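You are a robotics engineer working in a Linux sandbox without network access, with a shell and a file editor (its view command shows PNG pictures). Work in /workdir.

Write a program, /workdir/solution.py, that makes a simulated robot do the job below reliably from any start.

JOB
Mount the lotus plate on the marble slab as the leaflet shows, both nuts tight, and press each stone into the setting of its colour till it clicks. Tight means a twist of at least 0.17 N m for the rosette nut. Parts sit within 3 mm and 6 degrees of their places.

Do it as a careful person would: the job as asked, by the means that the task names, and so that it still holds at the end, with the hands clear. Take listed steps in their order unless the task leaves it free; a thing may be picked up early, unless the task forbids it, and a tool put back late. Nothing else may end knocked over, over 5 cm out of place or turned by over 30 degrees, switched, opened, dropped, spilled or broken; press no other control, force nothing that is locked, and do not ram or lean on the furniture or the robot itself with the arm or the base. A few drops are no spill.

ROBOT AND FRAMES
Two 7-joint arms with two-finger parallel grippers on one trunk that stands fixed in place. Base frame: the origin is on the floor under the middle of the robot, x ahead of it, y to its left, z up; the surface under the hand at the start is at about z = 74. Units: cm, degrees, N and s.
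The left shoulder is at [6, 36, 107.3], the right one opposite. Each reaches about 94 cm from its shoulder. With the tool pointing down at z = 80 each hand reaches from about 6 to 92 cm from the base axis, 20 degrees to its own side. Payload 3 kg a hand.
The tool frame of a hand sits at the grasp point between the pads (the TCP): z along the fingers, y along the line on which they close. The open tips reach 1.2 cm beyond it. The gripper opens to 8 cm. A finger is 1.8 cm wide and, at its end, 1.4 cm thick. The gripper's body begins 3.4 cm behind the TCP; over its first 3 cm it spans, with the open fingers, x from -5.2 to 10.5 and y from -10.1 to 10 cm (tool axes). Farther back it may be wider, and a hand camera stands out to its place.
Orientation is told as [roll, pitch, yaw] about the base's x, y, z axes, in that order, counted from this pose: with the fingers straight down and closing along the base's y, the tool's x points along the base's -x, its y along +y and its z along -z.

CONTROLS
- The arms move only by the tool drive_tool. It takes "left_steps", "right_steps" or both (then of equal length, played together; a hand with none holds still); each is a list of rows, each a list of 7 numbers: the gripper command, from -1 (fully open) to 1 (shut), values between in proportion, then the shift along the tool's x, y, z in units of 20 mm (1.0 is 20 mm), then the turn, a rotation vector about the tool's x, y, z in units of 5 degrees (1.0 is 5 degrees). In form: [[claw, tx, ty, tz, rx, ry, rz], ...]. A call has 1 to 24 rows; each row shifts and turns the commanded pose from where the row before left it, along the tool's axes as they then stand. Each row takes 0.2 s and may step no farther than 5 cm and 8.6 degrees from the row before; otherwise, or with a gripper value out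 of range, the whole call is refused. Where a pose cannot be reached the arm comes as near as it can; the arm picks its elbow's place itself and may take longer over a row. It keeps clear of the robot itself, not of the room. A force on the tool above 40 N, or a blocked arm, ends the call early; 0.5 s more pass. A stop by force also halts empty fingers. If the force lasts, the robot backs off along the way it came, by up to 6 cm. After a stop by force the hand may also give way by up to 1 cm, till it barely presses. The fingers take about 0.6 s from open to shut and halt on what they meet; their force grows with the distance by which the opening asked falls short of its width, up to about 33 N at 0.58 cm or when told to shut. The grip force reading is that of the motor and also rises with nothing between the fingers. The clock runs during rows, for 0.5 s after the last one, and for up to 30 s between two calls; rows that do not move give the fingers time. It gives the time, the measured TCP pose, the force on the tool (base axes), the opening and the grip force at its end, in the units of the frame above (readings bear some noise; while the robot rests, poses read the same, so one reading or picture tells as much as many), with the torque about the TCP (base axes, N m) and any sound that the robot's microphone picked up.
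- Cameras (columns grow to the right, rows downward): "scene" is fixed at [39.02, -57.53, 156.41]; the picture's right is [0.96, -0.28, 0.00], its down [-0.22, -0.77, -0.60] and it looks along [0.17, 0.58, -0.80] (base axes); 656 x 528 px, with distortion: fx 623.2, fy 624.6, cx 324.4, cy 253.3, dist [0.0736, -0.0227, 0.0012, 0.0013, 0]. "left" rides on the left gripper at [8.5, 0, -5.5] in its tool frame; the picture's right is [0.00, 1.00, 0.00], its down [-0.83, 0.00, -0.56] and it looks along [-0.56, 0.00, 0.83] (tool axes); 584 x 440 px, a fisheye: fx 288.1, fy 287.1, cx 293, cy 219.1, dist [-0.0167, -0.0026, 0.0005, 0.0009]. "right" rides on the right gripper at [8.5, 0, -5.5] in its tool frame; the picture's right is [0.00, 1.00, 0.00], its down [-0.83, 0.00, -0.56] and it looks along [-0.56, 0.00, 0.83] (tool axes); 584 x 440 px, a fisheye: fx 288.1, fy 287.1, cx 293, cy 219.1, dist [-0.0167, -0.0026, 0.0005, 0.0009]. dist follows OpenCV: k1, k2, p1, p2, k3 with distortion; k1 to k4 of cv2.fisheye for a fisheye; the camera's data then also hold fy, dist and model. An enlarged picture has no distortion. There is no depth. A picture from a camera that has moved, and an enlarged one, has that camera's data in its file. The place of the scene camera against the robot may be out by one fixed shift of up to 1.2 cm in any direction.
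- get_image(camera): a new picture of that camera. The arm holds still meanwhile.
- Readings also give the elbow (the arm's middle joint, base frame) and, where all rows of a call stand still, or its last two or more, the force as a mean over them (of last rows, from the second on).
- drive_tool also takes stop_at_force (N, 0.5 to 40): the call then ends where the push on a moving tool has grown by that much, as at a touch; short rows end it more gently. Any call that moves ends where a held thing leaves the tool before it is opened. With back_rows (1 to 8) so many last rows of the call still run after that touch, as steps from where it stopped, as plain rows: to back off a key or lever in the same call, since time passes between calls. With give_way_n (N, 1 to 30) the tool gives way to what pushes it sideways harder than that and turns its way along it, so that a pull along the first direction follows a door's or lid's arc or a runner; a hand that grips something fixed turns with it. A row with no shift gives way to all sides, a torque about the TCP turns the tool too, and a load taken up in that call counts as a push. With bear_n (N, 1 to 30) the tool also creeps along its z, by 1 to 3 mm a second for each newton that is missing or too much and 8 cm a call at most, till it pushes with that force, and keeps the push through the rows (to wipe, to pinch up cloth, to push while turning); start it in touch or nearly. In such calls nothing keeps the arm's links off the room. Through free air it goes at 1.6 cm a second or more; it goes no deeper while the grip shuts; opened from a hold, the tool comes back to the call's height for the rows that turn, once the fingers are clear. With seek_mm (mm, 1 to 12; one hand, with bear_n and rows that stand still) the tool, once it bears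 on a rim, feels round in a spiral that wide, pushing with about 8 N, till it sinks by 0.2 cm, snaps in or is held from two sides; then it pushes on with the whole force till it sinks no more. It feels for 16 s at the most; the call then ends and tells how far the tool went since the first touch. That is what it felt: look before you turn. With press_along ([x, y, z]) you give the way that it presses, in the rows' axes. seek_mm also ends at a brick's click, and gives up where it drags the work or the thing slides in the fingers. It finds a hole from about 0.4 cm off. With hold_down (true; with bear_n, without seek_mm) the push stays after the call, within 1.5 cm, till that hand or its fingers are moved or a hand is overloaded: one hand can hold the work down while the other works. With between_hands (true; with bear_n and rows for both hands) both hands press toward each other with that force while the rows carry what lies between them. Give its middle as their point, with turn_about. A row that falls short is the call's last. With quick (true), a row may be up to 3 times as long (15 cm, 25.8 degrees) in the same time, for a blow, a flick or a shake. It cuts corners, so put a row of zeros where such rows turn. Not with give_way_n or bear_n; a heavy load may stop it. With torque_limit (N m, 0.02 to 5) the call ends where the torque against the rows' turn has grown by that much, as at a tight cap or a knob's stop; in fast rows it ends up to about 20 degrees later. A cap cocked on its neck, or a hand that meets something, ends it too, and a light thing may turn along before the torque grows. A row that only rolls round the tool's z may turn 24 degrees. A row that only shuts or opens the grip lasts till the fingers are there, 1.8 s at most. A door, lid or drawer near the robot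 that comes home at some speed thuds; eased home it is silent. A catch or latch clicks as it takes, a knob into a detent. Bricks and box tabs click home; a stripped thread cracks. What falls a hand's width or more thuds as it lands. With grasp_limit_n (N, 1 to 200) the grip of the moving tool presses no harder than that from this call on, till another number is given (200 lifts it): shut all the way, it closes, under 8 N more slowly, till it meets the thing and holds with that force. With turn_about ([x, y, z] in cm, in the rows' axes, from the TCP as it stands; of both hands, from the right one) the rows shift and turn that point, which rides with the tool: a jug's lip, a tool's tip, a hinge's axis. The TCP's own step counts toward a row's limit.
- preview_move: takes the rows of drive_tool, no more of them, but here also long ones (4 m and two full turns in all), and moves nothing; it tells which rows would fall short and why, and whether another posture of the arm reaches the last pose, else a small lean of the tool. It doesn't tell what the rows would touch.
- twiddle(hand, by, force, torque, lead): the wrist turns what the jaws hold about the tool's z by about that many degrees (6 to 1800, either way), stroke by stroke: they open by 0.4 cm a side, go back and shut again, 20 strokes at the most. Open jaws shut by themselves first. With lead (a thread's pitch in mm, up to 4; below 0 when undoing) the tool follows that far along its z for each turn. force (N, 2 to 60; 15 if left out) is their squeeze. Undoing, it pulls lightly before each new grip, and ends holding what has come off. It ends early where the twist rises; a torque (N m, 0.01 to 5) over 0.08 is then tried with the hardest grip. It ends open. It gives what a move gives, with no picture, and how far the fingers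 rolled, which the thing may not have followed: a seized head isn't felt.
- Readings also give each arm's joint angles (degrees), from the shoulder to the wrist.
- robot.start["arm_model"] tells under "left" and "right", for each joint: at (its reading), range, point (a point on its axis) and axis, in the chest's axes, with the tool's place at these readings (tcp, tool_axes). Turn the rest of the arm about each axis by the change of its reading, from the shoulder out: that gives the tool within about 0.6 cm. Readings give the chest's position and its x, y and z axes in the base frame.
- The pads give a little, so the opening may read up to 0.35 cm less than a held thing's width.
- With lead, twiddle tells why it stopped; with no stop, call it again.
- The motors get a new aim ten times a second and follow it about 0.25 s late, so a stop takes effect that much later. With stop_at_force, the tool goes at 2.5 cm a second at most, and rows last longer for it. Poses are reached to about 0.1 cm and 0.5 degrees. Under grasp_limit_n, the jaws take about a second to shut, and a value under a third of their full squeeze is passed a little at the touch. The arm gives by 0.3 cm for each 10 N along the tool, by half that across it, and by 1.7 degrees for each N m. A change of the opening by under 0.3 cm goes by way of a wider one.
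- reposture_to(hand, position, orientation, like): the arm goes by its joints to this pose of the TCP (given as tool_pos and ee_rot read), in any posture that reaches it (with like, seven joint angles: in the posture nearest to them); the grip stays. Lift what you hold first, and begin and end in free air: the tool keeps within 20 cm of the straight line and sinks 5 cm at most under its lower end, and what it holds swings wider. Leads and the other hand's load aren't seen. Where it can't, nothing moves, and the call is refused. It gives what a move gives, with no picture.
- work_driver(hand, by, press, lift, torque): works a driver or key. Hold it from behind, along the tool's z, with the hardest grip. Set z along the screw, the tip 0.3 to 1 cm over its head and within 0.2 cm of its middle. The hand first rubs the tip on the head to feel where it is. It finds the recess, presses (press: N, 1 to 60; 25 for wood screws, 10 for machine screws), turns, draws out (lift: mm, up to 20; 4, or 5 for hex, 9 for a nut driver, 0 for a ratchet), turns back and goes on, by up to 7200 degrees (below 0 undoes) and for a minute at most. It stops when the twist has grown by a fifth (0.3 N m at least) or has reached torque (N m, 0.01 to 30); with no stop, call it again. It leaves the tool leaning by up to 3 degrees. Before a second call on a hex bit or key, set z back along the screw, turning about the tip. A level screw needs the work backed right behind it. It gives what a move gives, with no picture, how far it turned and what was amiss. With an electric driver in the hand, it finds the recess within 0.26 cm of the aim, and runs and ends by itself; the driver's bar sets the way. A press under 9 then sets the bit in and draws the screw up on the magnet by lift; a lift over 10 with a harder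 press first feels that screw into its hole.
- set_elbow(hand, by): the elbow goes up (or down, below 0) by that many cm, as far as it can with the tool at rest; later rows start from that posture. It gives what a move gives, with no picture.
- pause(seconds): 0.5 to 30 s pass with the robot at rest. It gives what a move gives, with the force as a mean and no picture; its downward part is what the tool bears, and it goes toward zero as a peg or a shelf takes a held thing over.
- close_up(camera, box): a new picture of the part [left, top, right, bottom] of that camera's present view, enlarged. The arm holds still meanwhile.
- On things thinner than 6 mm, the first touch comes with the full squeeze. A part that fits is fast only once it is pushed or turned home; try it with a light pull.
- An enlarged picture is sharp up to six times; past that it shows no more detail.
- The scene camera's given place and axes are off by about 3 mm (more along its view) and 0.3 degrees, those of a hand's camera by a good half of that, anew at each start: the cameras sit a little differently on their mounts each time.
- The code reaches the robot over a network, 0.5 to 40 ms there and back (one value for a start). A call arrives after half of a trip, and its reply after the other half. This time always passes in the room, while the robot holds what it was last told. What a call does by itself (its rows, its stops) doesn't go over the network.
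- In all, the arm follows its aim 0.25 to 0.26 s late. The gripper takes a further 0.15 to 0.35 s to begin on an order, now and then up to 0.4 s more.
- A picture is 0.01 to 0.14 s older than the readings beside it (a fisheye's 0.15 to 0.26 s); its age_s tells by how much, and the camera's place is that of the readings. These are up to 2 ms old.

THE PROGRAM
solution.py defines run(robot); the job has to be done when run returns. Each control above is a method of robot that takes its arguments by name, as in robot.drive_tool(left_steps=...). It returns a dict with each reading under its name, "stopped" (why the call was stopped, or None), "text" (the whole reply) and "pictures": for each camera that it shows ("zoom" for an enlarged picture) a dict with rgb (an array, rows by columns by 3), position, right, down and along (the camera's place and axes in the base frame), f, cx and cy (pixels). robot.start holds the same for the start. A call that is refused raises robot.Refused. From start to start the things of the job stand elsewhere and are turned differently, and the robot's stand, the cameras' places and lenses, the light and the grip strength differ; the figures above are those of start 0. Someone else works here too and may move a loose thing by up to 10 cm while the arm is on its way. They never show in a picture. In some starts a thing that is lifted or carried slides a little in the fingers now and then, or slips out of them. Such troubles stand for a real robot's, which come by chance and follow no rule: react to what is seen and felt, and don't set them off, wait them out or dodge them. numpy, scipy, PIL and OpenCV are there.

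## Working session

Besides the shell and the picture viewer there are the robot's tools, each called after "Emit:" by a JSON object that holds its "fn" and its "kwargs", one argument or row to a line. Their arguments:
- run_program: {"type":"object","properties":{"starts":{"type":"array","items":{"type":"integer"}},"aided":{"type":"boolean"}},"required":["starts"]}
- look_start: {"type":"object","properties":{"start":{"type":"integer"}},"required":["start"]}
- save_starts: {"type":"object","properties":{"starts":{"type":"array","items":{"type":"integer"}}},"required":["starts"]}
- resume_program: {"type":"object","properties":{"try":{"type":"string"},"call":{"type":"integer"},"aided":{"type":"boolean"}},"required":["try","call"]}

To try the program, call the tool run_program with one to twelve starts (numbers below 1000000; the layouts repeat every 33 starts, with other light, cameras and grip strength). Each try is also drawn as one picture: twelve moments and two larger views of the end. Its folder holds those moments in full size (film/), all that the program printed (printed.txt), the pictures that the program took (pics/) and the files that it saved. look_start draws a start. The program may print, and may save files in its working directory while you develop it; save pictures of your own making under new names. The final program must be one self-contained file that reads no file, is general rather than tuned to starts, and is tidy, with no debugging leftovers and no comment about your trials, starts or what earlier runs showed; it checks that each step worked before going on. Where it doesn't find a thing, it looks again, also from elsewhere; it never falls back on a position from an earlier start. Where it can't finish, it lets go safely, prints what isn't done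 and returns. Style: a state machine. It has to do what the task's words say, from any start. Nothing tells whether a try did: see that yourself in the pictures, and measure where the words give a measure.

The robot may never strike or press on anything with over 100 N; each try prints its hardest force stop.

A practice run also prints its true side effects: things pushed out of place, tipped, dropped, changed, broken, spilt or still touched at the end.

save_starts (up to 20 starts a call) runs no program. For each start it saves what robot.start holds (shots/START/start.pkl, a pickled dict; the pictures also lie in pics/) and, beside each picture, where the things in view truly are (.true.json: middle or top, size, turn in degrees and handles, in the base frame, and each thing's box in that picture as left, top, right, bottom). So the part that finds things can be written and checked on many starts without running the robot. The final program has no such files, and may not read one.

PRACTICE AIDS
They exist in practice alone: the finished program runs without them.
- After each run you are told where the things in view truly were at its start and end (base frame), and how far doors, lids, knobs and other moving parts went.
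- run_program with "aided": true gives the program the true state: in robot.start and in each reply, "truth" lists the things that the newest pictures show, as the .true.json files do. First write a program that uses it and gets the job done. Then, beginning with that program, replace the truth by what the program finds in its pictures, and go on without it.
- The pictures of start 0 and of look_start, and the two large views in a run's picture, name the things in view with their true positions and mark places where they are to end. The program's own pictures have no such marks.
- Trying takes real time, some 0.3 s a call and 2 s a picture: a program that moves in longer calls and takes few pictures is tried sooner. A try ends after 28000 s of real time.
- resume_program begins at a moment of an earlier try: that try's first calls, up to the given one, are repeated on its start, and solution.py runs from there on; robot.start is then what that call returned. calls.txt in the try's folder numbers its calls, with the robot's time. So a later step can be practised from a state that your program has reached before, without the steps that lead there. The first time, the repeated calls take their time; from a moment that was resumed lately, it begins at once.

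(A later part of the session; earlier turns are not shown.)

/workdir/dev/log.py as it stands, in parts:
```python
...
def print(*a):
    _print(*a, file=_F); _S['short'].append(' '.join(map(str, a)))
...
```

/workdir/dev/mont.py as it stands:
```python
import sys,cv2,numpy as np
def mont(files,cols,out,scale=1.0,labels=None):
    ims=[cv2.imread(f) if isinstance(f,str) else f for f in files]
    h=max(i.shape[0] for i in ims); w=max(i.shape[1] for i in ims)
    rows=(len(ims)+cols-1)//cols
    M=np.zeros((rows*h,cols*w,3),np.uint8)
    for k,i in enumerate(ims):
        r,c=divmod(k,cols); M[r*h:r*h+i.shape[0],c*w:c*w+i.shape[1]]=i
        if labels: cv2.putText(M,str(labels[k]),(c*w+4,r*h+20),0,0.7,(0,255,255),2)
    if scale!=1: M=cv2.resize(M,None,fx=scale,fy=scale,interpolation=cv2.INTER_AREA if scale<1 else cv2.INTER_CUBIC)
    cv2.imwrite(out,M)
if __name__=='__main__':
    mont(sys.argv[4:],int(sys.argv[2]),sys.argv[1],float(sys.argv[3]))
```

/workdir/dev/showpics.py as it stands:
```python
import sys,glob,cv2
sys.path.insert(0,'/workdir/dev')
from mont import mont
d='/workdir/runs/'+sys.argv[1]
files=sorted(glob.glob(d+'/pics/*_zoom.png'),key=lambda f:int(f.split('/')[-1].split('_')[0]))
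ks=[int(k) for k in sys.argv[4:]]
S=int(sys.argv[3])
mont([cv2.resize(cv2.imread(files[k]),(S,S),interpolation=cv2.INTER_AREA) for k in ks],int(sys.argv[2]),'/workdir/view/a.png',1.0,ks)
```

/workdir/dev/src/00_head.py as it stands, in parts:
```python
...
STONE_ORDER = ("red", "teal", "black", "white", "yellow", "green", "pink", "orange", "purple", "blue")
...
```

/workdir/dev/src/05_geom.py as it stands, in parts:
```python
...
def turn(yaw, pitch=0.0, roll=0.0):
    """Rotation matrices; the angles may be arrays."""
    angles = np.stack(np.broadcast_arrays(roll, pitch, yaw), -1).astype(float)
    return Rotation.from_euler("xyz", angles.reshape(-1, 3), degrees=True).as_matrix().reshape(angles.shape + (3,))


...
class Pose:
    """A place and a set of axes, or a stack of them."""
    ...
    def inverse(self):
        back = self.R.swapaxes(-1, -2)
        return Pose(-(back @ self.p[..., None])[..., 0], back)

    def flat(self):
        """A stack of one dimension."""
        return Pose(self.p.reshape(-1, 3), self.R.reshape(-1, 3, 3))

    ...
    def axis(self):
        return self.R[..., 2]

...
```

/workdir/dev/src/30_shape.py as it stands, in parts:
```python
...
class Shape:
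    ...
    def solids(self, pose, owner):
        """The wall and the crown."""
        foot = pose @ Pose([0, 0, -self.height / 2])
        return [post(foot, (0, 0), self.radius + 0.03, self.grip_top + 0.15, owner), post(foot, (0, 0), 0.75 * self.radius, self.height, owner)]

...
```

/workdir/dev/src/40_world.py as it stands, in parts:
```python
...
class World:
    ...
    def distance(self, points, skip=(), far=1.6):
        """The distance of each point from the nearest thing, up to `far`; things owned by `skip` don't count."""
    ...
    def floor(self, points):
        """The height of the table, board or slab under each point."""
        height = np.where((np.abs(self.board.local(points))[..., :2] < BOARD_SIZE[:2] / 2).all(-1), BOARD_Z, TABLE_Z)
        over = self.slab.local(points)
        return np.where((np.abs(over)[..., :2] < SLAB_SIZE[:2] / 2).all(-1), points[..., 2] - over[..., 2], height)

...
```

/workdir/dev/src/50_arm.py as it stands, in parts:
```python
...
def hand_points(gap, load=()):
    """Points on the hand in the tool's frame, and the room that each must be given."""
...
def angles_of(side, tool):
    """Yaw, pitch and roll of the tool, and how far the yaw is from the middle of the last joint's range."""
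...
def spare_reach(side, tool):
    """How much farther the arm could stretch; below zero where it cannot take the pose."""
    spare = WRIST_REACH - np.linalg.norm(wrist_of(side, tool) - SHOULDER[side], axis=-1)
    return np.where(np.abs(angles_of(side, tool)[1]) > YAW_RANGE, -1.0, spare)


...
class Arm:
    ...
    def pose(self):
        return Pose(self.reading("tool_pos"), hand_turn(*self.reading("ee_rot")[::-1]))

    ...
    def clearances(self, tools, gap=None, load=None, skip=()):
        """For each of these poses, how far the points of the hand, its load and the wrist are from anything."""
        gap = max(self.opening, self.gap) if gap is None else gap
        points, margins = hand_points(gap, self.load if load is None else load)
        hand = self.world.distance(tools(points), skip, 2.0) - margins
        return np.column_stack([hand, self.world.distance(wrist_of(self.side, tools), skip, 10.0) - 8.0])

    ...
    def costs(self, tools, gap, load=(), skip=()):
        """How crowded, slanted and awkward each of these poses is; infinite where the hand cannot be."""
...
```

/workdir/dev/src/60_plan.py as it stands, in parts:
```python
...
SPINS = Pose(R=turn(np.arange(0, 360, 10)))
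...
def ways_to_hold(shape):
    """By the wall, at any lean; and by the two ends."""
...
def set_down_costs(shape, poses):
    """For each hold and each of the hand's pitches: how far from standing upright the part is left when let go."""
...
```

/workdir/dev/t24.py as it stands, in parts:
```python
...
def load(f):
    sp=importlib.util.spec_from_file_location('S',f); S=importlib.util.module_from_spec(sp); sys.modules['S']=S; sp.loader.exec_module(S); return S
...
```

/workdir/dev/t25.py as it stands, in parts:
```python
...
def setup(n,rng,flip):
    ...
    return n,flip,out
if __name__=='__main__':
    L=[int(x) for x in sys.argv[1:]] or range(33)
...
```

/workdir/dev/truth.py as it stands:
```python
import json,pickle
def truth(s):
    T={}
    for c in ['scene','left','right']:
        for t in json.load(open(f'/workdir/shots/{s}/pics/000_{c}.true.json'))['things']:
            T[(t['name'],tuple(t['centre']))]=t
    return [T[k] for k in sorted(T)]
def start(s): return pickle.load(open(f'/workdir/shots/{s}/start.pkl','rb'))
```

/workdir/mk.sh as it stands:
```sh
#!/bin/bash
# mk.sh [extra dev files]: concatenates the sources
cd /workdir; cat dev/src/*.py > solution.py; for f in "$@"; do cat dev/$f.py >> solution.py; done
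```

Emit:
{"fn": "run_program", "kwargs": {
  "starts": [258,231,235,237,239,242,247,255,256,262]
}}

```text
start 258: the program ran to its end; ended at 1106 s after 893 calls; force stops 0; side effects: none; picture: runs/032_start258/film.png
truly, at the start (base frame, cm): marble slab middle [66.0, 0.0, 77.0], turned -90.0 degrees; lotus plate middle [70.5, 22.8, 76.0], turned 0.0 degrees; rosette nut middle [47.2, 17.7, 74.9], turned 13.0 degrees; rosette nut middle [47.3, 9.6, 74.9], turned -62.0 degrees; white stone middle [52.8, -2.8, 76.0], turned -66.0 degrees; purple stone middle [46.4, -17.8, 74.8], turned -98.0 degrees; orange stone middle [56.9, -13.7, 76.0], turned 0.0 degrees; teal stone middle [64.5, -22.9, 76.0], turned -113.0 degrees; pink stone middle [83.9, 5.4, 74.8], turned 157.0 degrees; green stone middle [85.5, -8.0, 74.9], turned 123.0 degrees; black stone middle [77.2, -23.6, 76.0], turned -31.0 degrees; red stone middle [79.5, -1.0, 76.5], turned 36.0 degrees; blue stone middle [47.2, -8.7, 74.8], turned 111.0 degrees; yellow stone middle [53.0, -13.0, 76.0], turned -87.0 degrees; grey work board middle [67.0, 0.0, 74.6], turned -90.0 degrees; blue work t-shirt middle [64.9, 44.1, 79.0]
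truly, at the end (base frame, cm): marble slab middle [65.9, 0.0, 77.0], turned -90.0 degrees; lotus plate middle [67.6, -0.1, 78.2], turned -90.0 degrees; rosette nut middle [65.9, -8.8, 78.7], turned 101.0 degrees; rosette nut middle [65.9, 8.8, 78.7], turned 115.0 degrees; white stone middle [61.5, -0.1, 78.7], turned -66.0 degrees; purple stone middle [62.7, -3.2, 78.7], turned -17.0 degrees; orange stone middle [62.8, 3.1, 78.7], turned -51.0 degrees; teal stone middle [73.5, -0.1, 78.7], turned -113.0 degrees; pink stone middle [69.0, 3.0, 78.7], turned 179.0 degrees; green stone middle [70.3, -0.1, 78.7], turned -83.0 degrees; black stone middle [65.9, 4.3, 78.7], turned -31.0 degrees; red stone middle [65.9, -0.1, 79.2], turned 36.0 degrees; blue stone middle [69.0, -3.2, 78.7], turned 40.0 degrees; yellow stone middle [65.8, -4.5, 78.7], turned -97.0 degrees; blue work t-shirt middle [64.9, 44.1, 79.0]; folded blue t-shirt middle [69.6, -48.6, 76.9], turned -89.0 degrees
cpu 204; A nut holds a twist of 0.38 N m. | A nut holds a twist of 0.32 N m. | set down green | set down green | set down green | set down pink | set down pink | The plate is mounted, both nuts are tight and all stones are set.

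start 231: the program ran to its end; ended at 1149 s after 971 calls; force stops 0; side effects: none; picture: runs/032_start231/film.png
truly, at the start (base frame, cm): marble slab middle [67.5, -0.8, 77.0], turned -16.0 degrees; lotus plate middle [70.5, 22.8, 76.0], turned 0.0 degrees; rosette nut middle [44.7, 7.6, 74.9], turned 53.0 degrees; rosette nut middle [46.7, -7.1, 74.9], turned -29.0 degrees; white stone middle [49.7, -21.1, 74.8], turned -170.0 degrees; purple stone middle [70.7, -25.5, 76.0], turned 105.0 degrees; orange stone middle [85.9, -10.9, 74.8], turned 82.0 degrees; teal stone middle [45.3, -1.5, 74.8], turned 47.0 degrees; pink stone middle [46.6, -25.6, 74.8], turned 2.0 degrees; green stone middle [48.2, -29.5, 74.8], turned -45.0 degrees; black stone middle [77.1, -21.5, 76.0], turned -8.0 degrees; red stone middle [62.8, -25.8, 76.5], turned 0.0 degrees; blue stone middle [46.5, -15.9, 74.8], turned 90.0 degrees; yellow stone middle [47.9, -9.9, 74.8], turned 59.0 degrees; folded blue t-shirt middle [69.6, -48.6, 76.9], turned -89.0 degrees; folded blue t-shirt middle [70.9, -48.3, 74.9], turned -91.0 degrees
truly, at the end (base frame, cm): marble slab middle [67.4, -0.8, 77.0], turned -16.0 degrees; lotus plate middle [67.9, 0.8, 78.2], turned -16.0 degrees; rosette nut middle [59.0, 1.7, 78.7], turned 91.0 degrees; rosette nut middle [75.9, -3.3, 78.7], turned 167.0 degrees; white stone middle [66.2, -5.1, 78.7], turned -156.0 degrees; purple stone middle [69.6, -4.7, 78.7], turned 159.0 degrees; orange stone middle [63.6, -3.0, 78.7], turned 34.0 degrees; teal stone middle [69.6, 6.5, 78.7], turned 42.0 degrees; pink stone middle [65.3, 3.0, 78.7], turned -24.0 degrees; green stone middle [68.7, 3.4, 78.7], turned 4.0 degrees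; black stone middle [63.2, 0.4, 78.7], turned 15.0 degrees; red stone middle [67.5, -0.8, 79.2], turned 4.0 degrees; blue stone middle [71.3, 1.3, 78.7], turned 22.0 degrees; yellow stone middle [71.7, -2.1, 78.7], turned 30.0 degrees; blue work t-shirt middle [64.9, 44.1, 79.0]; folded blue t-shirt middle [69.6, -48.6, 76.9], turned -89.0 degrees
cpu 162; A nut holds a twist of 0.35 N m. | A nut holds a twist of 0.36 N m. | set down yellow | set down orange | set down orange | set_down: it slipped out on the way | set down blue | The plate is mounted, both nuts are tight and all stones are set.

start 235: the program ran to its end; ended at 1016 s after 850 calls; force stops 0; side effects: none; picture: runs/032_start235/film.png
truly, at the start (base frame, cm): marble slab middle [71.0, -5.0, 77.0], turned -90.0 degrees; lotus plate middle [75.5, 17.8, 76.0], turned 0.0 degrees; rosette nut middle [54.7, -6.8, 75.4], turned -127.0 degrees; rosette nut middle [56.4, -13.1, 76.1], turned -146.0 degrees; white stone middle [54.0, -19.1, 74.8], turned -46.0 degrees; purple stone middle [62.9, -20.1, 76.0], turned -11.0 degrees; orange stone middle [87.3, -15.4, 76.0], turned -92.0 degrees; teal stone middle [87.4, -21.1, 76.0], turned 41.0 degrees; pink stone middle [51.3, -25.6, 74.8], turned -92.0 degrees; green stone middle [73.0, -33.8, 76.0], turned -121.0 degrees; black stone middle [49.5, -9.5, 74.8], turned -121.0 degrees; red stone middle [84.2, 0.8, 76.5], turned 9.0 degrees; blue stone middle [79.4, -31.9, 76.0], turned -142.0 degrees; yellow stone middle [73.7, -22.6, 76.0], turned 41.0 degrees
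truly, at the end (base frame, cm): marble slab middle [70.9, -4.9, 77.0], turned -90.0 degrees; lotus plate middle [72.7, -5.0, 78.2], turned -91.0 degrees; rosette nut middle [70.9, 3.9, 78.7], turned 79.0 degrees; rosette nut middle [70.9, -13.7, 78.7], turned -59.0 degrees; white stone middle [66.5, -4.9, 78.7], turned -47.0 degrees; purple stone middle [67.7, -8.1, 78.7], turned 69.0 degrees; orange stone middle [67.8, -1.8, 78.7], turned -84.0 degrees; teal stone middle [78.5, -5.1, 78.7], turned 40.0 degrees; pink stone middle [74.1, -1.9, 78.7], turned -84.0 degrees; green stone middle [75.3, -5.1, 78.7], turned -162.0 degrees; black stone middle [71.0, -0.6, 78.7], turned -102.0 degrees; red stone middle [70.9, -5.0, 79.2], turned 9.0 degrees; blue stone middle [74.0, -8.2, 78.7], turned 152.0 degrees; yellow stone middle [70.8, -9.4, 78.7], turned 41.0 degrees; blue work t-shirt middle [69.9, 39.1, 79.0]
cpu 113; set down nut | A nut holds a twist of 0.35 N m. | A nut holds a twist of 0.34 N m. | press_stone: something is in the hand's way | set down pink | pick: it slipped as it was lifted | The plate is mounted, both nuts are tight and all stones are set.

start 237: the program ran to its end; ended at 1152 s after 953 calls; force stops 0; side effects: none; picture: runs/032_start237/film.png
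truly, at the start (base frame, cm): marble slab middle [67.5, -3.8, 77.0], turned -7.0 degrees; lotus plate middle [75.5, 17.8, 76.0], turned 0.0 degrees; rosette nut middle [61.9, 24.8, 76.1], turned 65.0 degrees; rosette nut middle [54.7, 19.5, 74.9], turned 106.0 degrees; white stone middle [78.9, -32.8, 76.0], turned 27.0 degrees; purple stone middle [59.3, -29.2, 76.0], turned 14.0 degrees; orange stone middle [52.0, -25.7, 74.8], turned -175.0 degrees; teal stone middle [56.9, -18.3, 76.0], turned 116.0 degrees; pink stone middle [89.8, -15.8, 74.9], turned 77.0 degrees; green stone middle [66.1, -22.6, 76.0], turned -118.0 degrees; black stone middle [54.5, -24.5, 74.8], turned -91.0 degrees; red stone middle [82.2, -24.1, 76.5], turned -127.0 degrees; blue stone middle [72.0, -23.6, 76.0], turned -125.0 degrees; yellow stone middle [84.6, -0.6, 76.0], turned -82.0 degrees; folded blue t-shirt middle [74.6, -53.6, 76.9], turned -89.0 degrees; folded blue t-shirt middle [75.9, -53.3, 74.9], turned -91.0 degrees
truly, at the end (base frame, cm): marble slab middle [67.5, -3.7, 77.0], turned -7.0 degrees; lotus plate middle [67.7, -1.9, 78.2], turned -7.0 degrees; rosette nut middle [76.2, -4.8, 78.7], turned 171.0 degrees; rosette nut middle [58.8, -2.7, 78.7], turned -82.0 degrees; white stone middle [67.0, -8.0, 78.7], turned 31.0 degrees; purple stone middle [70.2, -7.1, 78.7], turned -63.0 degrees; orange stone middle [64.1, -6.4, 78.7], turned -92.0 degrees; teal stone middle [68.5, 3.9, 78.7], turned 128.0 degrees; pink stone middle [64.8, -0.2, 78.7], turned -81.0 degrees; green stone middle [68.1, 0.7, 78.7], turned -155.0 degrees; black stone middle [63.2, -3.1, 78.7], turned -119.0 degrees; red stone middle [67.5, -3.7, 79.2], turned -123.0 degrees; blue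 stone middle [71.0, -1.0, 78.7], turned -62.0 degrees; yellow stone middle [71.9, -4.2, 78.7], turned -88.0 degrees; blue work t-shirt middle [69.9, 39.1, 79.0]
cpu 151; pick: it is no longer where it was | set down nut | A nut holds a twist of 0.28 N m. | set down nut | A nut holds a twist of 0.28 N m. | set down black | set down pink | set down pink | The plate is mounted, both nuts are tight and all stones are set.

start 239: the program ran to its end; ended at 1143 s after 971 calls; force stops 0; side effects: none; picture: runs/032_start239/film.png
truly, at the start (base frame, cm): marble slab middle [76.0, 0.0, 77.0], turned -90.0 degrees; lotus plate middle [80.5, 22.8, 76.0], turned 0.0 degrees; rosette nut middle [65.1, 17.4, 76.1], turned -9.0 degrees; rosette nut middle [57.5, -10.6, 74.9], turned -77.0 degrees; white stone middle [92.6, -21.1, 76.0], turned -161.0 degrees; purple stone middle [73.6, -18.8, 76.0], turned 171.0 degrees; orange stone middle [61.2, -19.2, 76.0], turned -76.0 degrees; teal stone middle [57.9, -19.9, 74.8], turned 31.0 degrees; pink stone middle [91.3, -11.3, 76.0], turned -71.0 degrees; green stone middle [88.2, -26.2, 76.0], turned -17.0 degrees; black stone middle [66.7, -22.9, 76.0], turned -166.0 degrees; red stone middle [67.7, -14.9, 76.5], turned 171.0 degrees; blue stone middle [59.0, -15.7, 74.8], turned 110.0 degrees; yellow stone middle [63.4, 2.6, 76.0], turned -128.0 degrees; folded blue t-shirt middle [79.6, -48.6, 76.9], turned -89.0 degrees; grey work board middle [77.0, 0.0, 74.6], turned -90.0 degrees
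truly, at the end (base frame, cm): marble slab middle [76.0, 0.0, 77.0], turned -90.0 degrees; lotus plate middle [77.8, 0.1, 78.2], turned -90.0 degrees; rosette nut middle [76.0, 8.8, 78.7], turned 122.0 degrees; rosette nut middle [76.0, -8.8, 78.7], turned 19.0 degrees; white stone middle [71.7, 0.0, 78.7], turned -167.0 degrees; purple stone middle [73.0, -3.1, 78.7], turned -129.0 degrees; orange stone middle [72.9, 3.1, 78.7], turned -36.0 degrees; teal stone middle [83.7, 0.1, 78.7], turned 31.0 degrees; pink stone middle [79.2, 3.2, 78.7], turned -130.0 degrees; green stone middle [80.5, 0.1, 78.7], turned 3.0 degrees; black stone middle [76.0, 4.5, 78.7], turned -155.0 degrees; red stone middle [76.1, 0.1, 79.2], turned 111.0 degrees; blue stone middle [79.2, -3.0, 78.7], turned -1.0 degrees; yellow stone middle [76.1, -4.3, 78.7], turned -136.0 degrees
cpu 149; A nut holds a twist of 0.37 N m. | set down nut | set down nut | A nut holds a twist of 0.38 N m. | pick: it is no longer where it was | set down white | pick: it is no longer where it was | set down pink | The plate is mounted, both nuts are tight and all stones are set.

start 242: the program ran to its end; ended at 1039 s after 870 calls; force stops 0; side effects: none; picture: runs/032_start242/film.png
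truly, at the start (base frame, cm): marble slab middle [71.0, 0.0, 77.0], turned -90.0 degrees; lotus plate middle [75.5, 22.8, 76.0], turned 0.0 degrees; rosette nut middle [51.8, 27.3, 74.9], turned -126.0 degrees; rosette nut middle [57.4, 8.1, 76.1], turned -99.0 degrees; white stone middle [85.0, -28.6, 76.0], turned 158.0 degrees; purple stone middle [54.6, -25.1, 74.8], turned 34.0 degrees; orange stone middle [71.8, -24.2, 76.0], turned -170.0 degrees; teal stone middle [52.0, -7.7, 74.8], turned -40.0 degrees; pink stone middle [77.6, -16.0, 76.0], turned 81.0 degrees; green stone middle [52.7, -17.5, 74.8], turned -44.0 degrees; black stone middle [52.5, -6.0, 74.8], turned -150.0 degrees; red stone middle [62.0, -17.6, 76.5], turned 28.0 degrees; blue stone middle [71.1, -16.8, 76.0], turned 147.0 degrees; yellow stone middle [56.4, -2.6, 76.0], turned 11.0 degrees; folded blue t-shirt middle [74.6, -48.6, 76.9], turned -89.0 degrees; folded blue t-shirt middle [75.9, -48.3, 74.9], turned -91.0 degrees
truly, at the end (base frame, cm): marble slab middle [71.0, 0.1, 77.0], turned -90.0 degrees; lotus plate middle [72.7, 0.1, 78.2], turned -90.0 degrees; rosette nut middle [71.0, -8.7, 78.7], turned -85.0 degrees; rosette nut middle [71.0, 8.9, 78.7], turned 133.0 degrees; white stone middle [66.5, 0.1, 78.7], turned 159.0 degrees; purple stone middle [67.8, -3.0, 78.7], turned -7.0 degrees; orange stone middle [67.8, 3.2, 78.7], turned 119.0 degrees; teal stone middle [78.5, 0.1, 78.7], turned 100.0 degrees; pink stone middle [74.0, 3.2, 78.7], turned 71.0 degrees; green stone middle [75.3, 0.1, 78.7], turned -41.0 degrees; black stone middle [70.9, 4.5, 78.7], turned 94.0 degrees; red stone middle [70.9, 0.1, 79.2], turned 28.0 degrees; blue stone middle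 [74.0, -3.1, 78.7], turned -124.0 degrees; yellow stone middle [70.9, -4.3, 78.7], turned 30.0 degrees; blue work t-shirt middle [69.9, 44.1, 79.0]
cpu 127; pick: it is no longer where it was | A nut holds a twist of 0.36 N m. | pick: it slipped as it was lifted | A nut holds a twist of 0.35 N m. | set down black | set down black | press_stone: the stone slid in the fingers | The plate is mounted, both nuts are tight and all stones are set.

start 247: the program ran to its end; ended at 970 s after 814 calls; force stops 0; side effects: none; picture: runs/032_start247/film.png
truly, at the start (base frame, cm): marble slab middle [49.6, 2.0, 76.9], turned 1.0 degrees; lotus plate middle [70.5, 22.8, 76.0], turned 0.0 degrees; rosette nut middle [75.5, 3.5, 76.1], turned 109.0 degrees; rosette nut middle [69.7, -12.1, 76.1], turned 75.0 degrees; white stone middle [81.3, 8.8, 76.0], turned -43.0 degrees; purple stone middle [47.8, -11.8, 74.8], turned 3.0 degrees; orange stone middle [49.1, -28.6, 74.8], turned 159.0 degrees; teal stone middle [53.4, -24.7, 76.0], turned -96.0 degrees; pink stone middle [84.0, -6.8, 74.8], turned -32.0 degrees; green stone middle [55.3, -20.7, 76.0], turned -18.0 degrees; black stone middle [53.6, -14.2, 76.0], turned 80.0 degrees; red stone middle [80.0, -11.1, 76.5], turned -77.0 degrees; blue stone middle [74.3, -11.6, 76.0], turned 110.0 degrees; yellow stone middle [69.4, 12.2, 76.0], turned -122.0 degrees; grey work board middle [67.0, 0.0, 74.6], turned -90.0 degrees; blue work t-shirt middle [64.9, 44.0, 79.0]
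truly, at the end (base frame, cm): marble slab middle [49.4, 2.0, 76.9], turned 1.0 degrees; lotus plate middle [49.2, 3.7, 78.0], turned 1.0 degrees; rosette nut middle [40.5, 1.9, 77.7], turned 164.0 degrees; rosette nut middle [58.0, 2.1, 79.4], turned -75.0 degrees; white stone middle [49.2, -2.4, 78.5], turned -62.0 degrees; purple stone middle [52.3, -1.1, 78.8], turned -87.0 degrees; orange stone middle [46.1, -1.2, 78.2], turned -68.0 degrees; teal stone middle [49.1, 9.6, 78.5], turned -74.0 degrees; pink stone middle [46.0, 5.1, 78.2], turned 19.0 degrees; green stone middle [49.1, 6.4, 78.5], turned 34.0 degrees; black stone middle [44.8, 1.9, 78.1], turned 70.0 degrees; red stone middle [49.1, 2.0, 79.0], turned -74.0 degrees; blue stone middle [52.2, 5.1, 78.8], turned 131.0 degrees; yellow stone middle [53.5, 2.0, 78.9], turned -101.0 degrees; blue work t-shirt middle [64.9, 44.0, 79.0]; folded blue t-shirt middle [69.5, -48.6, 76.9], turned -90.0 degrees
cpu 104; pick: it is no longer where it was | A nut holds a twist of 0.25 N m. | A nut holds a twist of 0.27 N m. | The plate is mounted, both nuts are tight and all stones are set.

start 255: the program ran to its end; ended at 1112 s after 804 calls; force stops 0; side effects: none; picture: runs/032_start255/film.png
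truly, at the start (base frame, cm): marble slab middle [66.0, 0.0, 77.0], turned -90.0 degrees; lotus plate middle [70.5, 22.8, 76.0], turned 0.0 degrees; rosette nut middle [52.6, 10.7, 76.1], turned -89.0 degrees; rosette nut middle [47.0, 17.8, 74.9], turned 35.0 degrees; white stone middle [53.6, 2.7, 76.0], turned -79.0 degrees; purple stone middle [70.3, -27.5, 76.0], turned -50.0 degrees; orange stone middle [87.5, -24.7, 74.8], turned -103.0 degrees; teal stone middle [52.1, -24.8, 76.0], turned 126.0 degrees; pink stone middle [58.4, -22.2, 76.0], turned -61.0 degrees; green stone middle [71.7, -22.2, 76.0], turned 48.0 degrees; black stone middle [53.3, -4.8, 76.0], turned -5.0 degrees; red stone middle [49.6, -20.6, 75.4], turned 28.0 degrees; blue stone middle [46.1, -9.7, 74.8], turned -151.0 degrees; yellow stone middle [82.7, -10.5, 76.0], turned -171.0 degrees; blue work t-shirt middle [64.9, 44.0, 79.0]; grey work board middle [67.0, 0.0, 74.6], turned -90.0 degrees
truly, at the end (base frame, cm): marble slab middle [66.0, 0.0, 77.0], turned -90.0 degrees; lotus plate middle [67.8, 0.1, 78.2], turned -90.0 degrees; rosette nut middle [66.0, -8.8, 78.7], turned -36.0 degrees; rosette nut middle [66.0, 8.8, 78.7], turned -144.0 degrees; white stone middle [61.7, 0.1, 78.7], turned -80.0 degrees; purple stone middle [63.0, -3.0, 78.7], turned -70.0 degrees; orange stone middle [87.5, -24.7, 74.8], turned -103.0 degrees; teal stone middle [73.7, 0.1, 78.7], turned 126.0 degrees; pink stone middle [69.2, 3.2, 78.7], turned 27.0 degrees; green stone middle [70.5, 0.1, 78.7], turned 28.0 degrees; black stone middle [66.1, 4.5, 78.7], turned -47.0 degrees; red stone middle [66.1, 0.1, 79.2], turned 28.0 degrees; blue stone middle [69.2, -3.0, 78.7], turned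 129.0 degrees; yellow stone middle [66.1, -4.3, 78.7], turned 169.0 degrees; blue work t-shirt middle [64.9, 44.0, 79.0]; folded blue t-shirt middle [69.5, -48.6, 76.9], turned -90.0 degrees
cpu 318; A nut holds a twist of 0.34 N m. | A nut holds a twist of 0.35 N m. | pick: it is no longer where it was | pick: no way was found to grip it | pick: no way was found to grip it | pick: no way was found to grip it | pick: no way was found to grip it | pick: no way was found to grip it | pick: no way was found to grip it | pick: no way was found to grip it | pick: no way was found to grip it | pick: no way was found to grip it | Not done: orange

start 256: the program ran to its end; ended at 1430 s after 1044 calls; force stops 0; side effects: none; picture: runs/032_start256/film.png
truly, at the start (base frame, cm): marble slab middle [71.0, -5.0, 77.0], turned -90.0 degrees; lotus plate middle [75.5, 17.8, 76.0], turned 0.0 degrees; rosette nut middle [56.1, 21.6, 76.1], turned -136.0 degrees; rosette nut middle [63.2, -19.7, 76.1], turned 121.0 degrees; white stone middle [74.6, -31.0, 76.0], turned 176.0 degrees; purple stone middle [65.4, -30.5, 76.0], turned -148.0 degrees; orange stone middle [77.8, -22.8, 76.0], turned 158.0 degrees; teal stone middle [84.9, -2.2, 76.0], turned 89.0 degrees; pink stone middle [89.4, -5.7, 74.8], turned 69.0 degrees; green stone middle [83.9, -27.0, 76.0], turned 113.0 degrees; black stone middle [57.8, -11.6, 76.0], turned 151.0 degrees; red stone middle [49.9, -13.0, 75.4], turned -60.0 degrees; blue stone middle [53.7, -31.0, 74.8], turned 113.0 degrees; yellow stone middle [87.8, 5.1, 76.0], turned -95.0 degrees; blue work t-shirt middle [69.9, 39.1, 79.0]; grey work board middle [72.0, -5.0, 74.6], turned -90.0 degrees
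truly, at the end (base frame, cm): marble slab middle [71.1, -5.0, 77.0], turned -90.0 degrees; lotus plate middle [72.9, -5.1, 78.2], turned -91.0 degrees; rosette nut middle [71.1, 3.8, 78.7], turned -139.0 degrees; rosette nut middle [71.0, -13.8, 78.7], turned -168.0 degrees; white stone middle [66.7, -5.1, 78.7], turned 175.0 degrees; purple stone middle [68.0, -8.2, 78.7], turned -67.0 degrees; orange stone middle [68.0, -2.0, 78.7], turned 118.0 degrees; teal stone middle [78.7, -5.2, 78.7], turned 69.0 degrees; pink stone middle [89.4, -5.7, 74.8], turned 69.0 degrees; green stone middle [75.5, -5.2, 78.7], turned 112.0 degrees; black stone middle [71.2, -0.7, 78.7], turned 141.0 degrees; red stone middle [71.1, -5.1, 79.2], turned -60.0 degrees; blue stone middle [74.2, -8.3, 78.7], turned 2.0 degrees; yellow stone middle [71.1, -9.5, 78.7], turned -51.0 degrees; blue work t-shirt middle [69.9, 39.1, 79.0]
cpu 280; A nut holds a twist of 0.24 N m. | A nut holds a twist of 0.27 N m. | set down yellow | pick: no way was found to grip it | pick: no way was found to grip it | pick: no way was found to grip it | pick: no way was found to grip it | pick: no way was found to grip it | pick: no way was found to grip it | pick: no way was found to grip it | pick: no way was found to grip it | pick: no way was found to grip it | Not done: pink

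start 262: the program ran to its end; ended at 1347 s after 902 calls; force stops 0; side effects: none; picture: runs/032_start262/film.png
truly, at the start (base frame, cm): marble slab middle [71.0, -5.0, 77.0], turned -90.0 degrees; lotus plate middle [75.5, 17.8, 76.0], turned 0.0 degrees; rosette nut middle [51.3, -12.0, 74.9], turned 105.0 degrees; rosette nut middle [56.3, 16.9, 76.1], turned 15.0 degrees; white stone middle [77.4, -20.8, 76.0], turned 85.0 degrees; purple stone middle [87.0, -29.6, 76.0], turned -66.0 degrees; orange stone middle [71.5, -26.8, 76.0], turned 68.0 degrees; teal stone middle [89.5, -22.1, 74.8], turned -83.0 degrees; pink stone middle [85.4, -26.3, 76.0], turned -3.0 degrees; green stone middle [56.2, -30.8, 76.0], turned 159.0 degrees; black stone middle [86.9, -1.4, 76.0], turned 80.0 degrees; red stone middle [65.1, -21.4, 76.5], turned 77.0 degrees; blue stone middle [58.9, -19.2, 76.0], turned -165.0 degrees; yellow stone middle [86.1, -10.4, 76.0], turned 73.0 degrees; grey work board middle [72.0, -5.0, 74.6], turned -90.0 degrees; blue work t-shirt middle [69.9, 39.1, 79.0]
truly, at the end (base frame, cm): marble slab middle [71.0, -5.0, 77.0], turned -90.0 degrees; lotus plate middle [72.9, -5.1, 78.2], turned -90.0 degrees; rosette nut middle [71.0, -13.8, 78.7], turned -128.0 degrees; rosette nut middle [71.1, 3.8, 78.7], turned -158.0 degrees; white stone middle [66.7, -5.1, 78.7], turned 104.0 degrees; purple stone middle [68.0, -8.2, 78.7], turned -96.0 degrees; orange stone middle [68.0, -2.0, 78.7], turned 47.0 degrees; teal stone middle [78.7, -5.1, 78.7], turned -76.0 degrees; pink stone middle [74.3, -2.0, 78.7], turned -22.0 degrees; green stone middle [75.5, -5.1, 78.7], turned 69.0 degrees; black stone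 middle [86.9, -1.4, 76.0], turned 80.0 degrees; red stone middle [71.1, -5.1, 79.2], turned 76.0 degrees; blue stone middle [74.2, -8.2, 78.7], turned 104.0 degrees; yellow stone middle [71.1, -9.5, 78.7], turned 27.0 degrees; blue work t-shirt middle [69.9, 39.1, 79.0]
cpu 339; A nut holds a twist of 0.30 N m. | A nut holds a twist of 0.28 N m. | set down teal | set down teal | pick: no way was found to grip it | pick: no way was found to grip it | pick: no way was found to grip it | pick: no way was found to grip it | pick: no way was found to grip it | pick: no way was found to grip it | pick: no way was found to grip it | pick: no way was found to grip it | pick: no way was found to grip it | Not done: black
```

```bash
cd /workdir; for r in 255 256 262; do echo == $r; grep -n -m1 -B12 "no way was found" runs/032_start$r/log.txt | cut -c1-220; done
```

```text
== 255
277-    pic 106
278-    hold pink [ 0.    0.   -0.01] 1.04 3.29 3.25
279-    pic 107
280-    plate [0.01 0.01 0.  ]
281-    heard drive_tool snap
282-    stopped stopped in row 7 (right hand): the force on the tool changed by as much as was asked; the commanded pose now l
283-    push pink [-0.02  0.02  0.05] [ 0.4  0.3 -1.8] 7
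284-> locate_part ['orange'] r t=770 cpu=90
285-    pic 108
286-    pic 109
287-> plan_pick ['orange'] r t=778 cpu=92
288-> pick ['orange'] r t=778 cpu=111
289:pick: no way was found to grip it
== 256
455-    heard drive_tool snap
456-    push green [-0.01  0.12  0.09] [-0.3  2.6  1.1] 6
457-    heard drive_tool pop
458-> press_again ['a stone that came loose'] r t=960 cpu=83
459-    heard drive_tool snap
460-    stopped stopped in row 13 (right hand): the force on the tool changed by as much as was asked; the commanded pose now 
461-    again green [-0.04  0.06 -0.04] 6
462-> locate_part ['pink'] r t=968 cpu=83
463-    pic 92
464-    pic 93
465-> plan_pick ['pink'] r t=988 cpu=85
466-> pick ['pink'] r t=988 cpu=106
467:pick: no way was found to grip it
== 262
222-    pic 74
223-    hold teal [0.   0.   0.01] 2.06 2.78 2.72
224-    pic 75
225-    plate [-0.04 -0.06  0.  ]
226-    heard drive_tool snap
227-    stopped stopped in row 8 (right hand): the force on the tool changed by as much as was asked; the commanded pose now l
228-    push teal [0.03 0.02 0.04] [ 0.8  0.3 -0.1] 2
229-> locate_part ['black'] r t=662 cpu=68
230-    pic 76
231-    pic 77
232-> plan_pick ['black'] r t=681 cpu=70
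233-> pick ['black'] r t=681 cpu=93
234:pick: no way was found to grip it
```

```bash
cd /workdir; ./mk.sh; cd dev; time python3 t25.py 24 25 31
```

```text
24 0 ['orange NONE [ 87.53 -24.76  74.77] [ 0.97 -0.22  0.  ]']
24 1 ['orange NONE [ 87.53 -24.76  74.77] [-0.97  0.22  0.  ]']
25 0 ['pink NONE [89.51 -5.6  74.77] [-0.93  0.36  0.  ]']
25 1 ['pink NONE [89.51 -5.6  74.77] [ 0.93 -0.36  0.  ]']
31 0 ['teal>teal t90 c11 n5', 'black NONE [86.88 -1.39 76.03] [0. 0. 1.]']
31 1 ['teal>teal t90 c8 n5']
real	1m16.179s
user	2m7.084s
sys	0m0.721s
```

```bash
cd /workdir; python3 dev/showpics.py 032_start255 2 400 108 109; cp view/a.png view/a1.png; python3 dev/showpics.py 032_start256 2 400 92 93; cp view/a.png view/a2.png; python3 dev/showpics.py 032_start262 2 400 76 77; python3 -c "
import cv2,numpy as np
cv2.imwrite('view/a.png',np.vstack([cv2.imread('view/'+f) for f in ('a1.png','a2.png','a.png')]))"; cd dev; python3 -c "
from truth import *
for s in (24,25,31):
    for t in truth(s):
        if 'size' in t and (t['centre'][0]>84 or 'board' in t['name']): print(s,t['name'],t['centre'],t['size'],t['yaw'],t['tilt'])
"; grep -n -A16 "def find_leaflet" src/20_find.py
```

```text
24 grey work board [67.0, 0.0, 74.6] [64.0, 32.0, 1.2] -90.0 0
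24 orange stone [87.5, -24.7, 74.8] [1.6, 1.6, 1.7] -103.0 90
25 grey work board [72.0, -5.0, 74.6] [64.0, 32.0, 1.2] -90.0 0
25 pink stone [89.4, -5.7, 74.8] [1.6, 1.6, 1.7] 69.0 90
25 teal stone [84.9, -2.2, 76.0] [1.6, 1.6, 1.7] 89.0 0
25 yellow stone [87.8, 5.1, 76.0] [1.6, 1.6, 1.7] -95.0 0
31 black stone [86.9, -1.4, 76.0] [1.6, 1.6, 1.7] 80.0 0
31 grey work board [72.0, -5.0, 74.6] [64.0, 32.0, 1.2] -90.0 0
31 pink stone [85.4, -26.3, 76.0] [1.6, 1.6, 1.7] -3.0 0
31 purple stone [87.0, -29.6, 76.0] [1.6, 1.6, 1.7] -66.0 0
31 teal stone [89.5, -22.1, 74.8] [1.6, 1.6, 1.7] -83.0 90
31 yellow stone [86.1, -10.4, 76.0] [1.6, 1.6, 1.7] 73.0 0
75:def find_leaflet(pictures, board):
76-    """The foot of the leaflet: where the dark mat beyond the board gives way to white paper."""
77-    view = TopView(sorted(pictures, key=lambda picture: picture.spot(TABLE_Z)[0])[-3:], TABLE_Z, 0.1)
78-    beyond = board.local(np.stack([view.x, view.y, view.x], -1))[..., 0] - BOARD_SIZE[0] / 2
79-    pale = ndimage.gaussian_filter(np.log(view.rgb[..., 0] + 0.05) - 2 * np.maximum(warmth(view.rgb) - 0.25, 0), 1)
80-    rise = np.clip(np.roll(pale, -2, 0) - np.roll(pale, 2, 0), 0, 1) * (beyond > 1.0) * ndimage.binary_erosion(view.seen, iterations=5)
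81-    line = np.column_stack([np.zeros(85), np.linspace(-21, 21, 85)])
82-    pose, score = view.match([(rise, line, np.full(85, 1 / 85))], np.arange(-10, 10.1, 0.5))
83-    return pose if score > 0.35 else None
84-
85-
86-def find_slab(pictures, leaflet):
87-    """The slab, by its pale top and the label on it."""
88-    view = TopView(pictures, BOARD_Z + SLAB_SIZE[2], 0.25)
89-    pale = np.clip((view.rgb.min(-1) - 1.0) / 0.4, 0, 1) * (view.x < leaflet.p[0])
90-    outline = bands(rectangle(*SLAB_SIZE[:2]), (-4.0, 0.3), (-0.6, 0.7), (0.6, -0.7))
91-    pose, score = view.match([(pale, *outline)], range(0, 180, 3))
```

View /workdir/view/a.png

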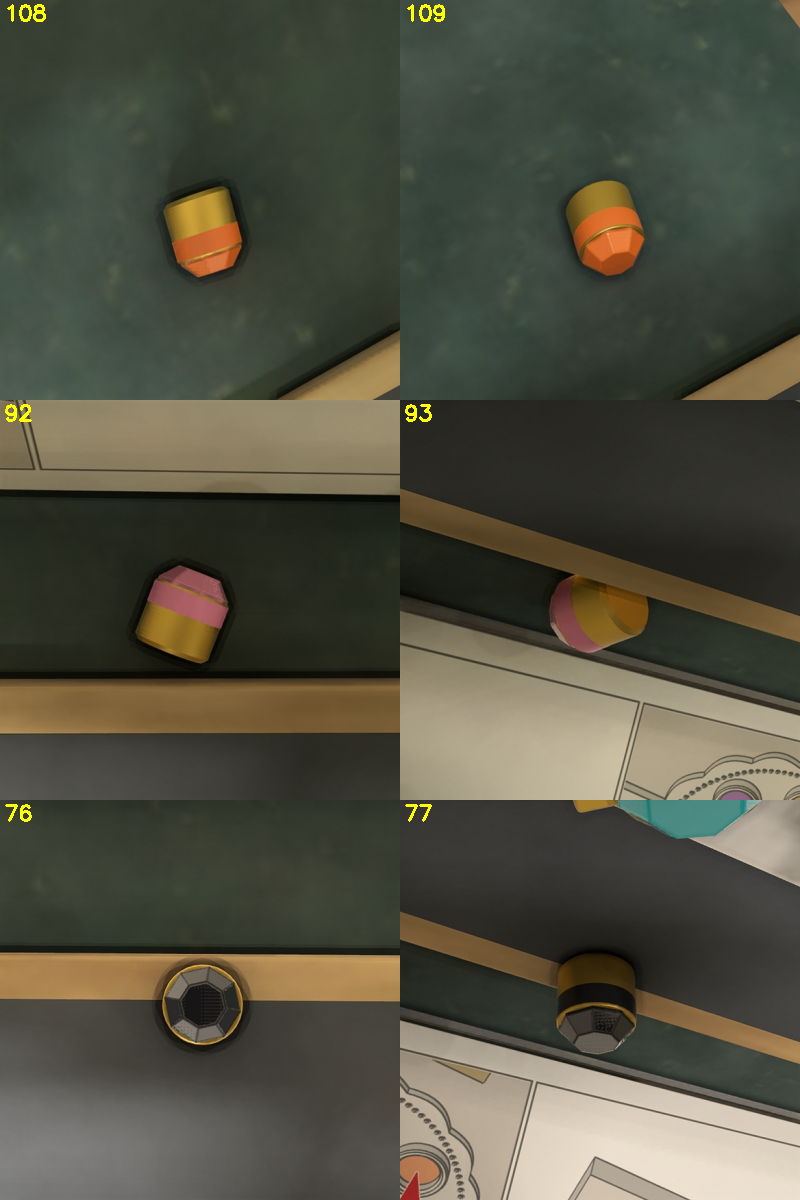

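```bash
cd /workdir/dev; cat > t26.py <<'E'
from t25 import *
def why(n,kind,flip=0,skews=(0,16)):
    job=setup(n,np.random.default_rng(n),flip); W=job.world; p=[p for p in W.parts if p.kind==kind][0]
    later=S.STONE_ORDER[S.STONE_ORDER.index(kind):]; W.parts=[q for q in W.parts if q.kind in later]; W.nuts=list(S.STUDS); W.filled=[k for k in S.STONE_ORDER if k not in later]
    holds=S.ways_to_hold(p.shape); costs=holds.costs+S.set_down_costs(p.shape,holds.poses).min(1)
    print('==',n,kind,p.pose.p,p.pose.axis)
    for skew in skews:
      bodies=S.Pose(p.pose.p,S.turn(np.degrees(np.arctan2(p.pose.axis[1],p.pose.axis[0]))+np.unique([-skew,skew]),p.pose.tilt)[:,None]@S.SPINS.R).flat()
      tools=(bodies[None]@holds.poses.inverse()[:,None]).flat(); hi=np.repeat(np.arange(len(costs)),len(bodies.p))
      for arm in job.arms.values():
        ok=np.flatnonzero(tools.tilt>120); ok=ok[S.spare_reach(arm.side,tools[ok])>-0.5]
        if not len(ok): print(arm.side,'unreachable'); continue
        gap=1.58+0.45+1.67*skew/80; pts=S.hand_points(gap)[0]
        f=S.Pose(tools.p[ok],tools.R[ok])(pts[:20])[...,2].min(1)>W.floor(p.pose.p)-0.1; ok=ok[f]
        c=np.concatenate([arm.clearances(tools[ok[i:i+2000]],gap,(),[p]) for i in range(0,len(ok),2000)]); seen=[]
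        for i in np.argsort(-c.min(1)):
            t=tools[ok[i]]
            if any(np.linalg.norm(t.R-R)<0.5 for R in seen): continue
            seen.append(t.R); q=pts[min(c[i].argmin(),len(pts)-1)]; own=min(W.solids(),key=lambda s:s.distance(t(q)) if s.owner is not p else 9).owner
            print(skew,arm.side,len(c),c[i].min().round(2),q,t(q),getattr(own,'kind',own),S.angles_of(arm.side,t)[0].round(),S.spare_reach(arm.side,t).round(1),'hold',costs[hi[ok[i]]].round(1),holds.widths[hi[ok[i]]])
            if len(seen)>2: break
if __name__=='__main__':
    why(24,'orange',skews=(0,)); why(25,'pink'); why(31,'black',skews=(0,))
E
time python3 t26.py
```

```text
== 24 orange [ 87.53 -24.76  74.77] [ 0.97 -0.22  0.  ]
left unreachable
0 right 2726 -0.5 [ 0.9  -2.71  0.  ] [ 87.61 -22.    76.13] leaflet [167.  36.   0.] 5.6 hold 10.8 1.58
0 right 2726 -0.55 [-2.1 10.3 -3.4] [ 88.63 -14.45  79.82] leaflet [-13. -36.   0.] 5.4 hold 10.3 1.58
0 right 2726 -0.67 [ 0.9  -2.71  0.  ] [ 87.97 -21.83  75.92] leaflet [180.  53.  17.] 5.9 hold 9.8 1.58
== 25 pink [89.51 -5.6  74.77] [-0.93  0.36  0.  ]
left unreachable
0 right 338 -0.98 [ 9.4 -2.3 -4.7] [78.57 -3.48 73.37] table [-35. -34.  24.] -0.5 hold 4.0 1.58
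0 right 338 -3.43 [  2.1 -10.3  -3.4] [ 82.46 -13.84  70.92] table [-33. -14.  41.] -0.4 hold 5.2 1.58
0 right 338 -3.98 [  3.64  -2.65 -15.  ] [73.5  -5.64 79.48] red [-56. -44.  44.] 0.1 hold 3.0 1.58
left unreachable
16 right 607 -1.2 [ 7.3 -2.3 -6. ] [78.84 -7.6  76.05] slab [-16. -28.  23.] -0.5 hold 3.4 1.58
16 right 607 -1.29 [  3.64  -2.65 -15.  ] [81.8  -4.9  89.84] pink [166.  41. -13.] -0.4 hold 4.3 1.58
16 right 607 -2.07 [  3.64  -2.65 -15.  ] [78.84  0.07 86.34] teal [188.  53.  17.] -0.4 hold 2.7 1.58
== 31 black [86.88 -1.39 76.03] [0. 0. 1.]
0 left 500 -0.53 [  3.64  -2.65 -15.  ] [76.05  1.26 88.73] black [-180.   54.    0.] 0.0 hold 3.8 1.58
0 left 500 -0.71 [-5.2  1.6 -4.2] [80.16  2.17 75.56] slab [-220.   48.    0.] 0.0 hold 2.8 1.58
0 left 500 -0.71 [-5.2 -1.6 -4.2] [80.12  2.78 77.04] slab [-200.   36.    0.] -0.3 hold 3.0 1.58
0 right 1189 -0.0 [-5.2 -1.6 -4.2] [79.79 -3.63 78.05] plate [210.  30.   0.] -0.4 hold 2.4 1.58
0 right 1189 -0.24 [-5.2 -1.6 -4.2] [79.75  0.21 77.51] slab [180.  36.   0.] -0.3 hold 2.7 1.58
0 right 1189 -0.63 [-3.1   5.15 -6.  ] [78.67 -5.17 77.92] teal [170.  54.   0.] 0.5 hold 3.0 1.58
real	0m3.225s
user	0m3.421s
sys	0m0.188s
```

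```bash
cd /workdir; python3 - <<'E'
import pickle,numpy as np
np.set_printoptions(suppress=True,precision=2,linewidth=200)
s=pickle.load(open('shots/25/start.pkl','rb'))
m=s['arm_model']
for side in m:
    a=m[side]
    print(side, a if not isinstance(a,dict) else {k:v for k,v in a.items()})
E
ls runs/032_start256/film; grep -n "fall short" -r runs/03*/calls.txt | head -3 | cut -c1-300; head -c 600 runs/032_start256/calls.txt
```

```text
left {'at': [17.8, 8.03, 4.35, 114.35, -0.72, 57.64, 22.52], 'range': [[-164.0, 164.0], [-99.0, 99.0], [-164.0, 164.0], [6.0, 174.0], [-164.0, 164.0], [-33.0, 179.0], [-209.0, 119.0]], 'point': [[6.0, 36.0, 0.0], [6.0, 36.0, 0.0], [10.21, 34.65, 31.29], [17.77, 31.56, 30.14], [51.86, 17.56, 16.56], [51.86, 17.56, 16.56], [59.99, 14.2, 5.86]], 'axis': [[0.0, 0.0, -1.0], [0.3057, 0.9521, 0.0], [-0.1331, 0.0427, -0.9902], [0.3763, 0.9264, -0.0106], [-0.7805, 0.3231, 0.5352], [0.3825, 0.924, 0.0], [-0.0001, 0.0001, 1.0]], 'slides': [False, False, False, False, False, False, False], 'tcp': [59.99, 14.2, -4.14], 'tool_axes': [[-1.0, -0.0005, -0.0001], [-0.0005, 1.0, -0.0001], [0.0001, -0.0001, -1.0]]}
right {'at': [0.34, -36.44, -0.08, 156.51, -0.06, 59.94, 0.28], 'range': [[-164.0, 164.0], [-99.0, 99.0], [-164.0, 164.0], [6.0, 174.0], [-164.0, 164.0], [-33.0, 179.0], [-209.0, 119.0]], 'point': [[6.0, -36.0, 0.0], [6.0, -36.0, 0.0], [-12.77, -36.11, 25.42], [-6.13, -36.08, 30.32], [31.23, -35.9, 18.22], [31.23, -35.9, 18.22], [40.03, -35.85, 7.52]], 'axis': [[0.0, 0.0, 1.0], [-0.0059, 1.0, 0.0], [-0.594, -0.0035, 0.8045], [-0.0047, 1.0, 0.0009], [0.8654, 0.0045, -0.5011], [-0.0052, 1.0, -0.0001], [-0.0002, -0.0001, -1.0]], 'slides': [False, False, False, False, False, False, False], 'tcp': [40.03, -35.85, -2.48], 'tool_axes': [[-1.0, -0.0004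, 0.0002], [-0.0004, 1.0, -0.0001], [-0.0002, -0.0001, -1.0]]}
00_0s.png
01_54s.png
02_119s.png
03_169s.png
04_235s.png
05_323s.png
06_494s.png
07_677s.png
08_838s.png
09_984s.png
10_1285s.png
11_1430s.png
1 0.1 s preview_move
2 1.2 s drive_tool
3 1.2 s preview_move
4 2.4 s drive_tool
5 3.4 s pause
6 3.4 s close_up
7 3.4 s close_up
8 3.4 s close_up
9 3.5 s close_up
10 3.5 s close_up
11 3.5 s preview_move
12 8.8 s drive_tool
13 9.8 s pause
14 9.8 s close_up
15 9.8 s close_up
16 9.9 s close_up
17 9.9 s close_up
18 9.9 s close_up
19 10.0 s preview_move
20 11.7 s drive_tool
21 12.7 s pause
22 12.7 s close_up
23 12.8 s close_up
24 12.8 s close_up
25 12.8 s close_up
26 12.9 s close_up
27 12.9 s preview_move
28 18.4 s drive_tool
29 19.3 s drive_tool
30 19.3 s preview_move
31 22.7 s drive_tool
32 23.8 s
```

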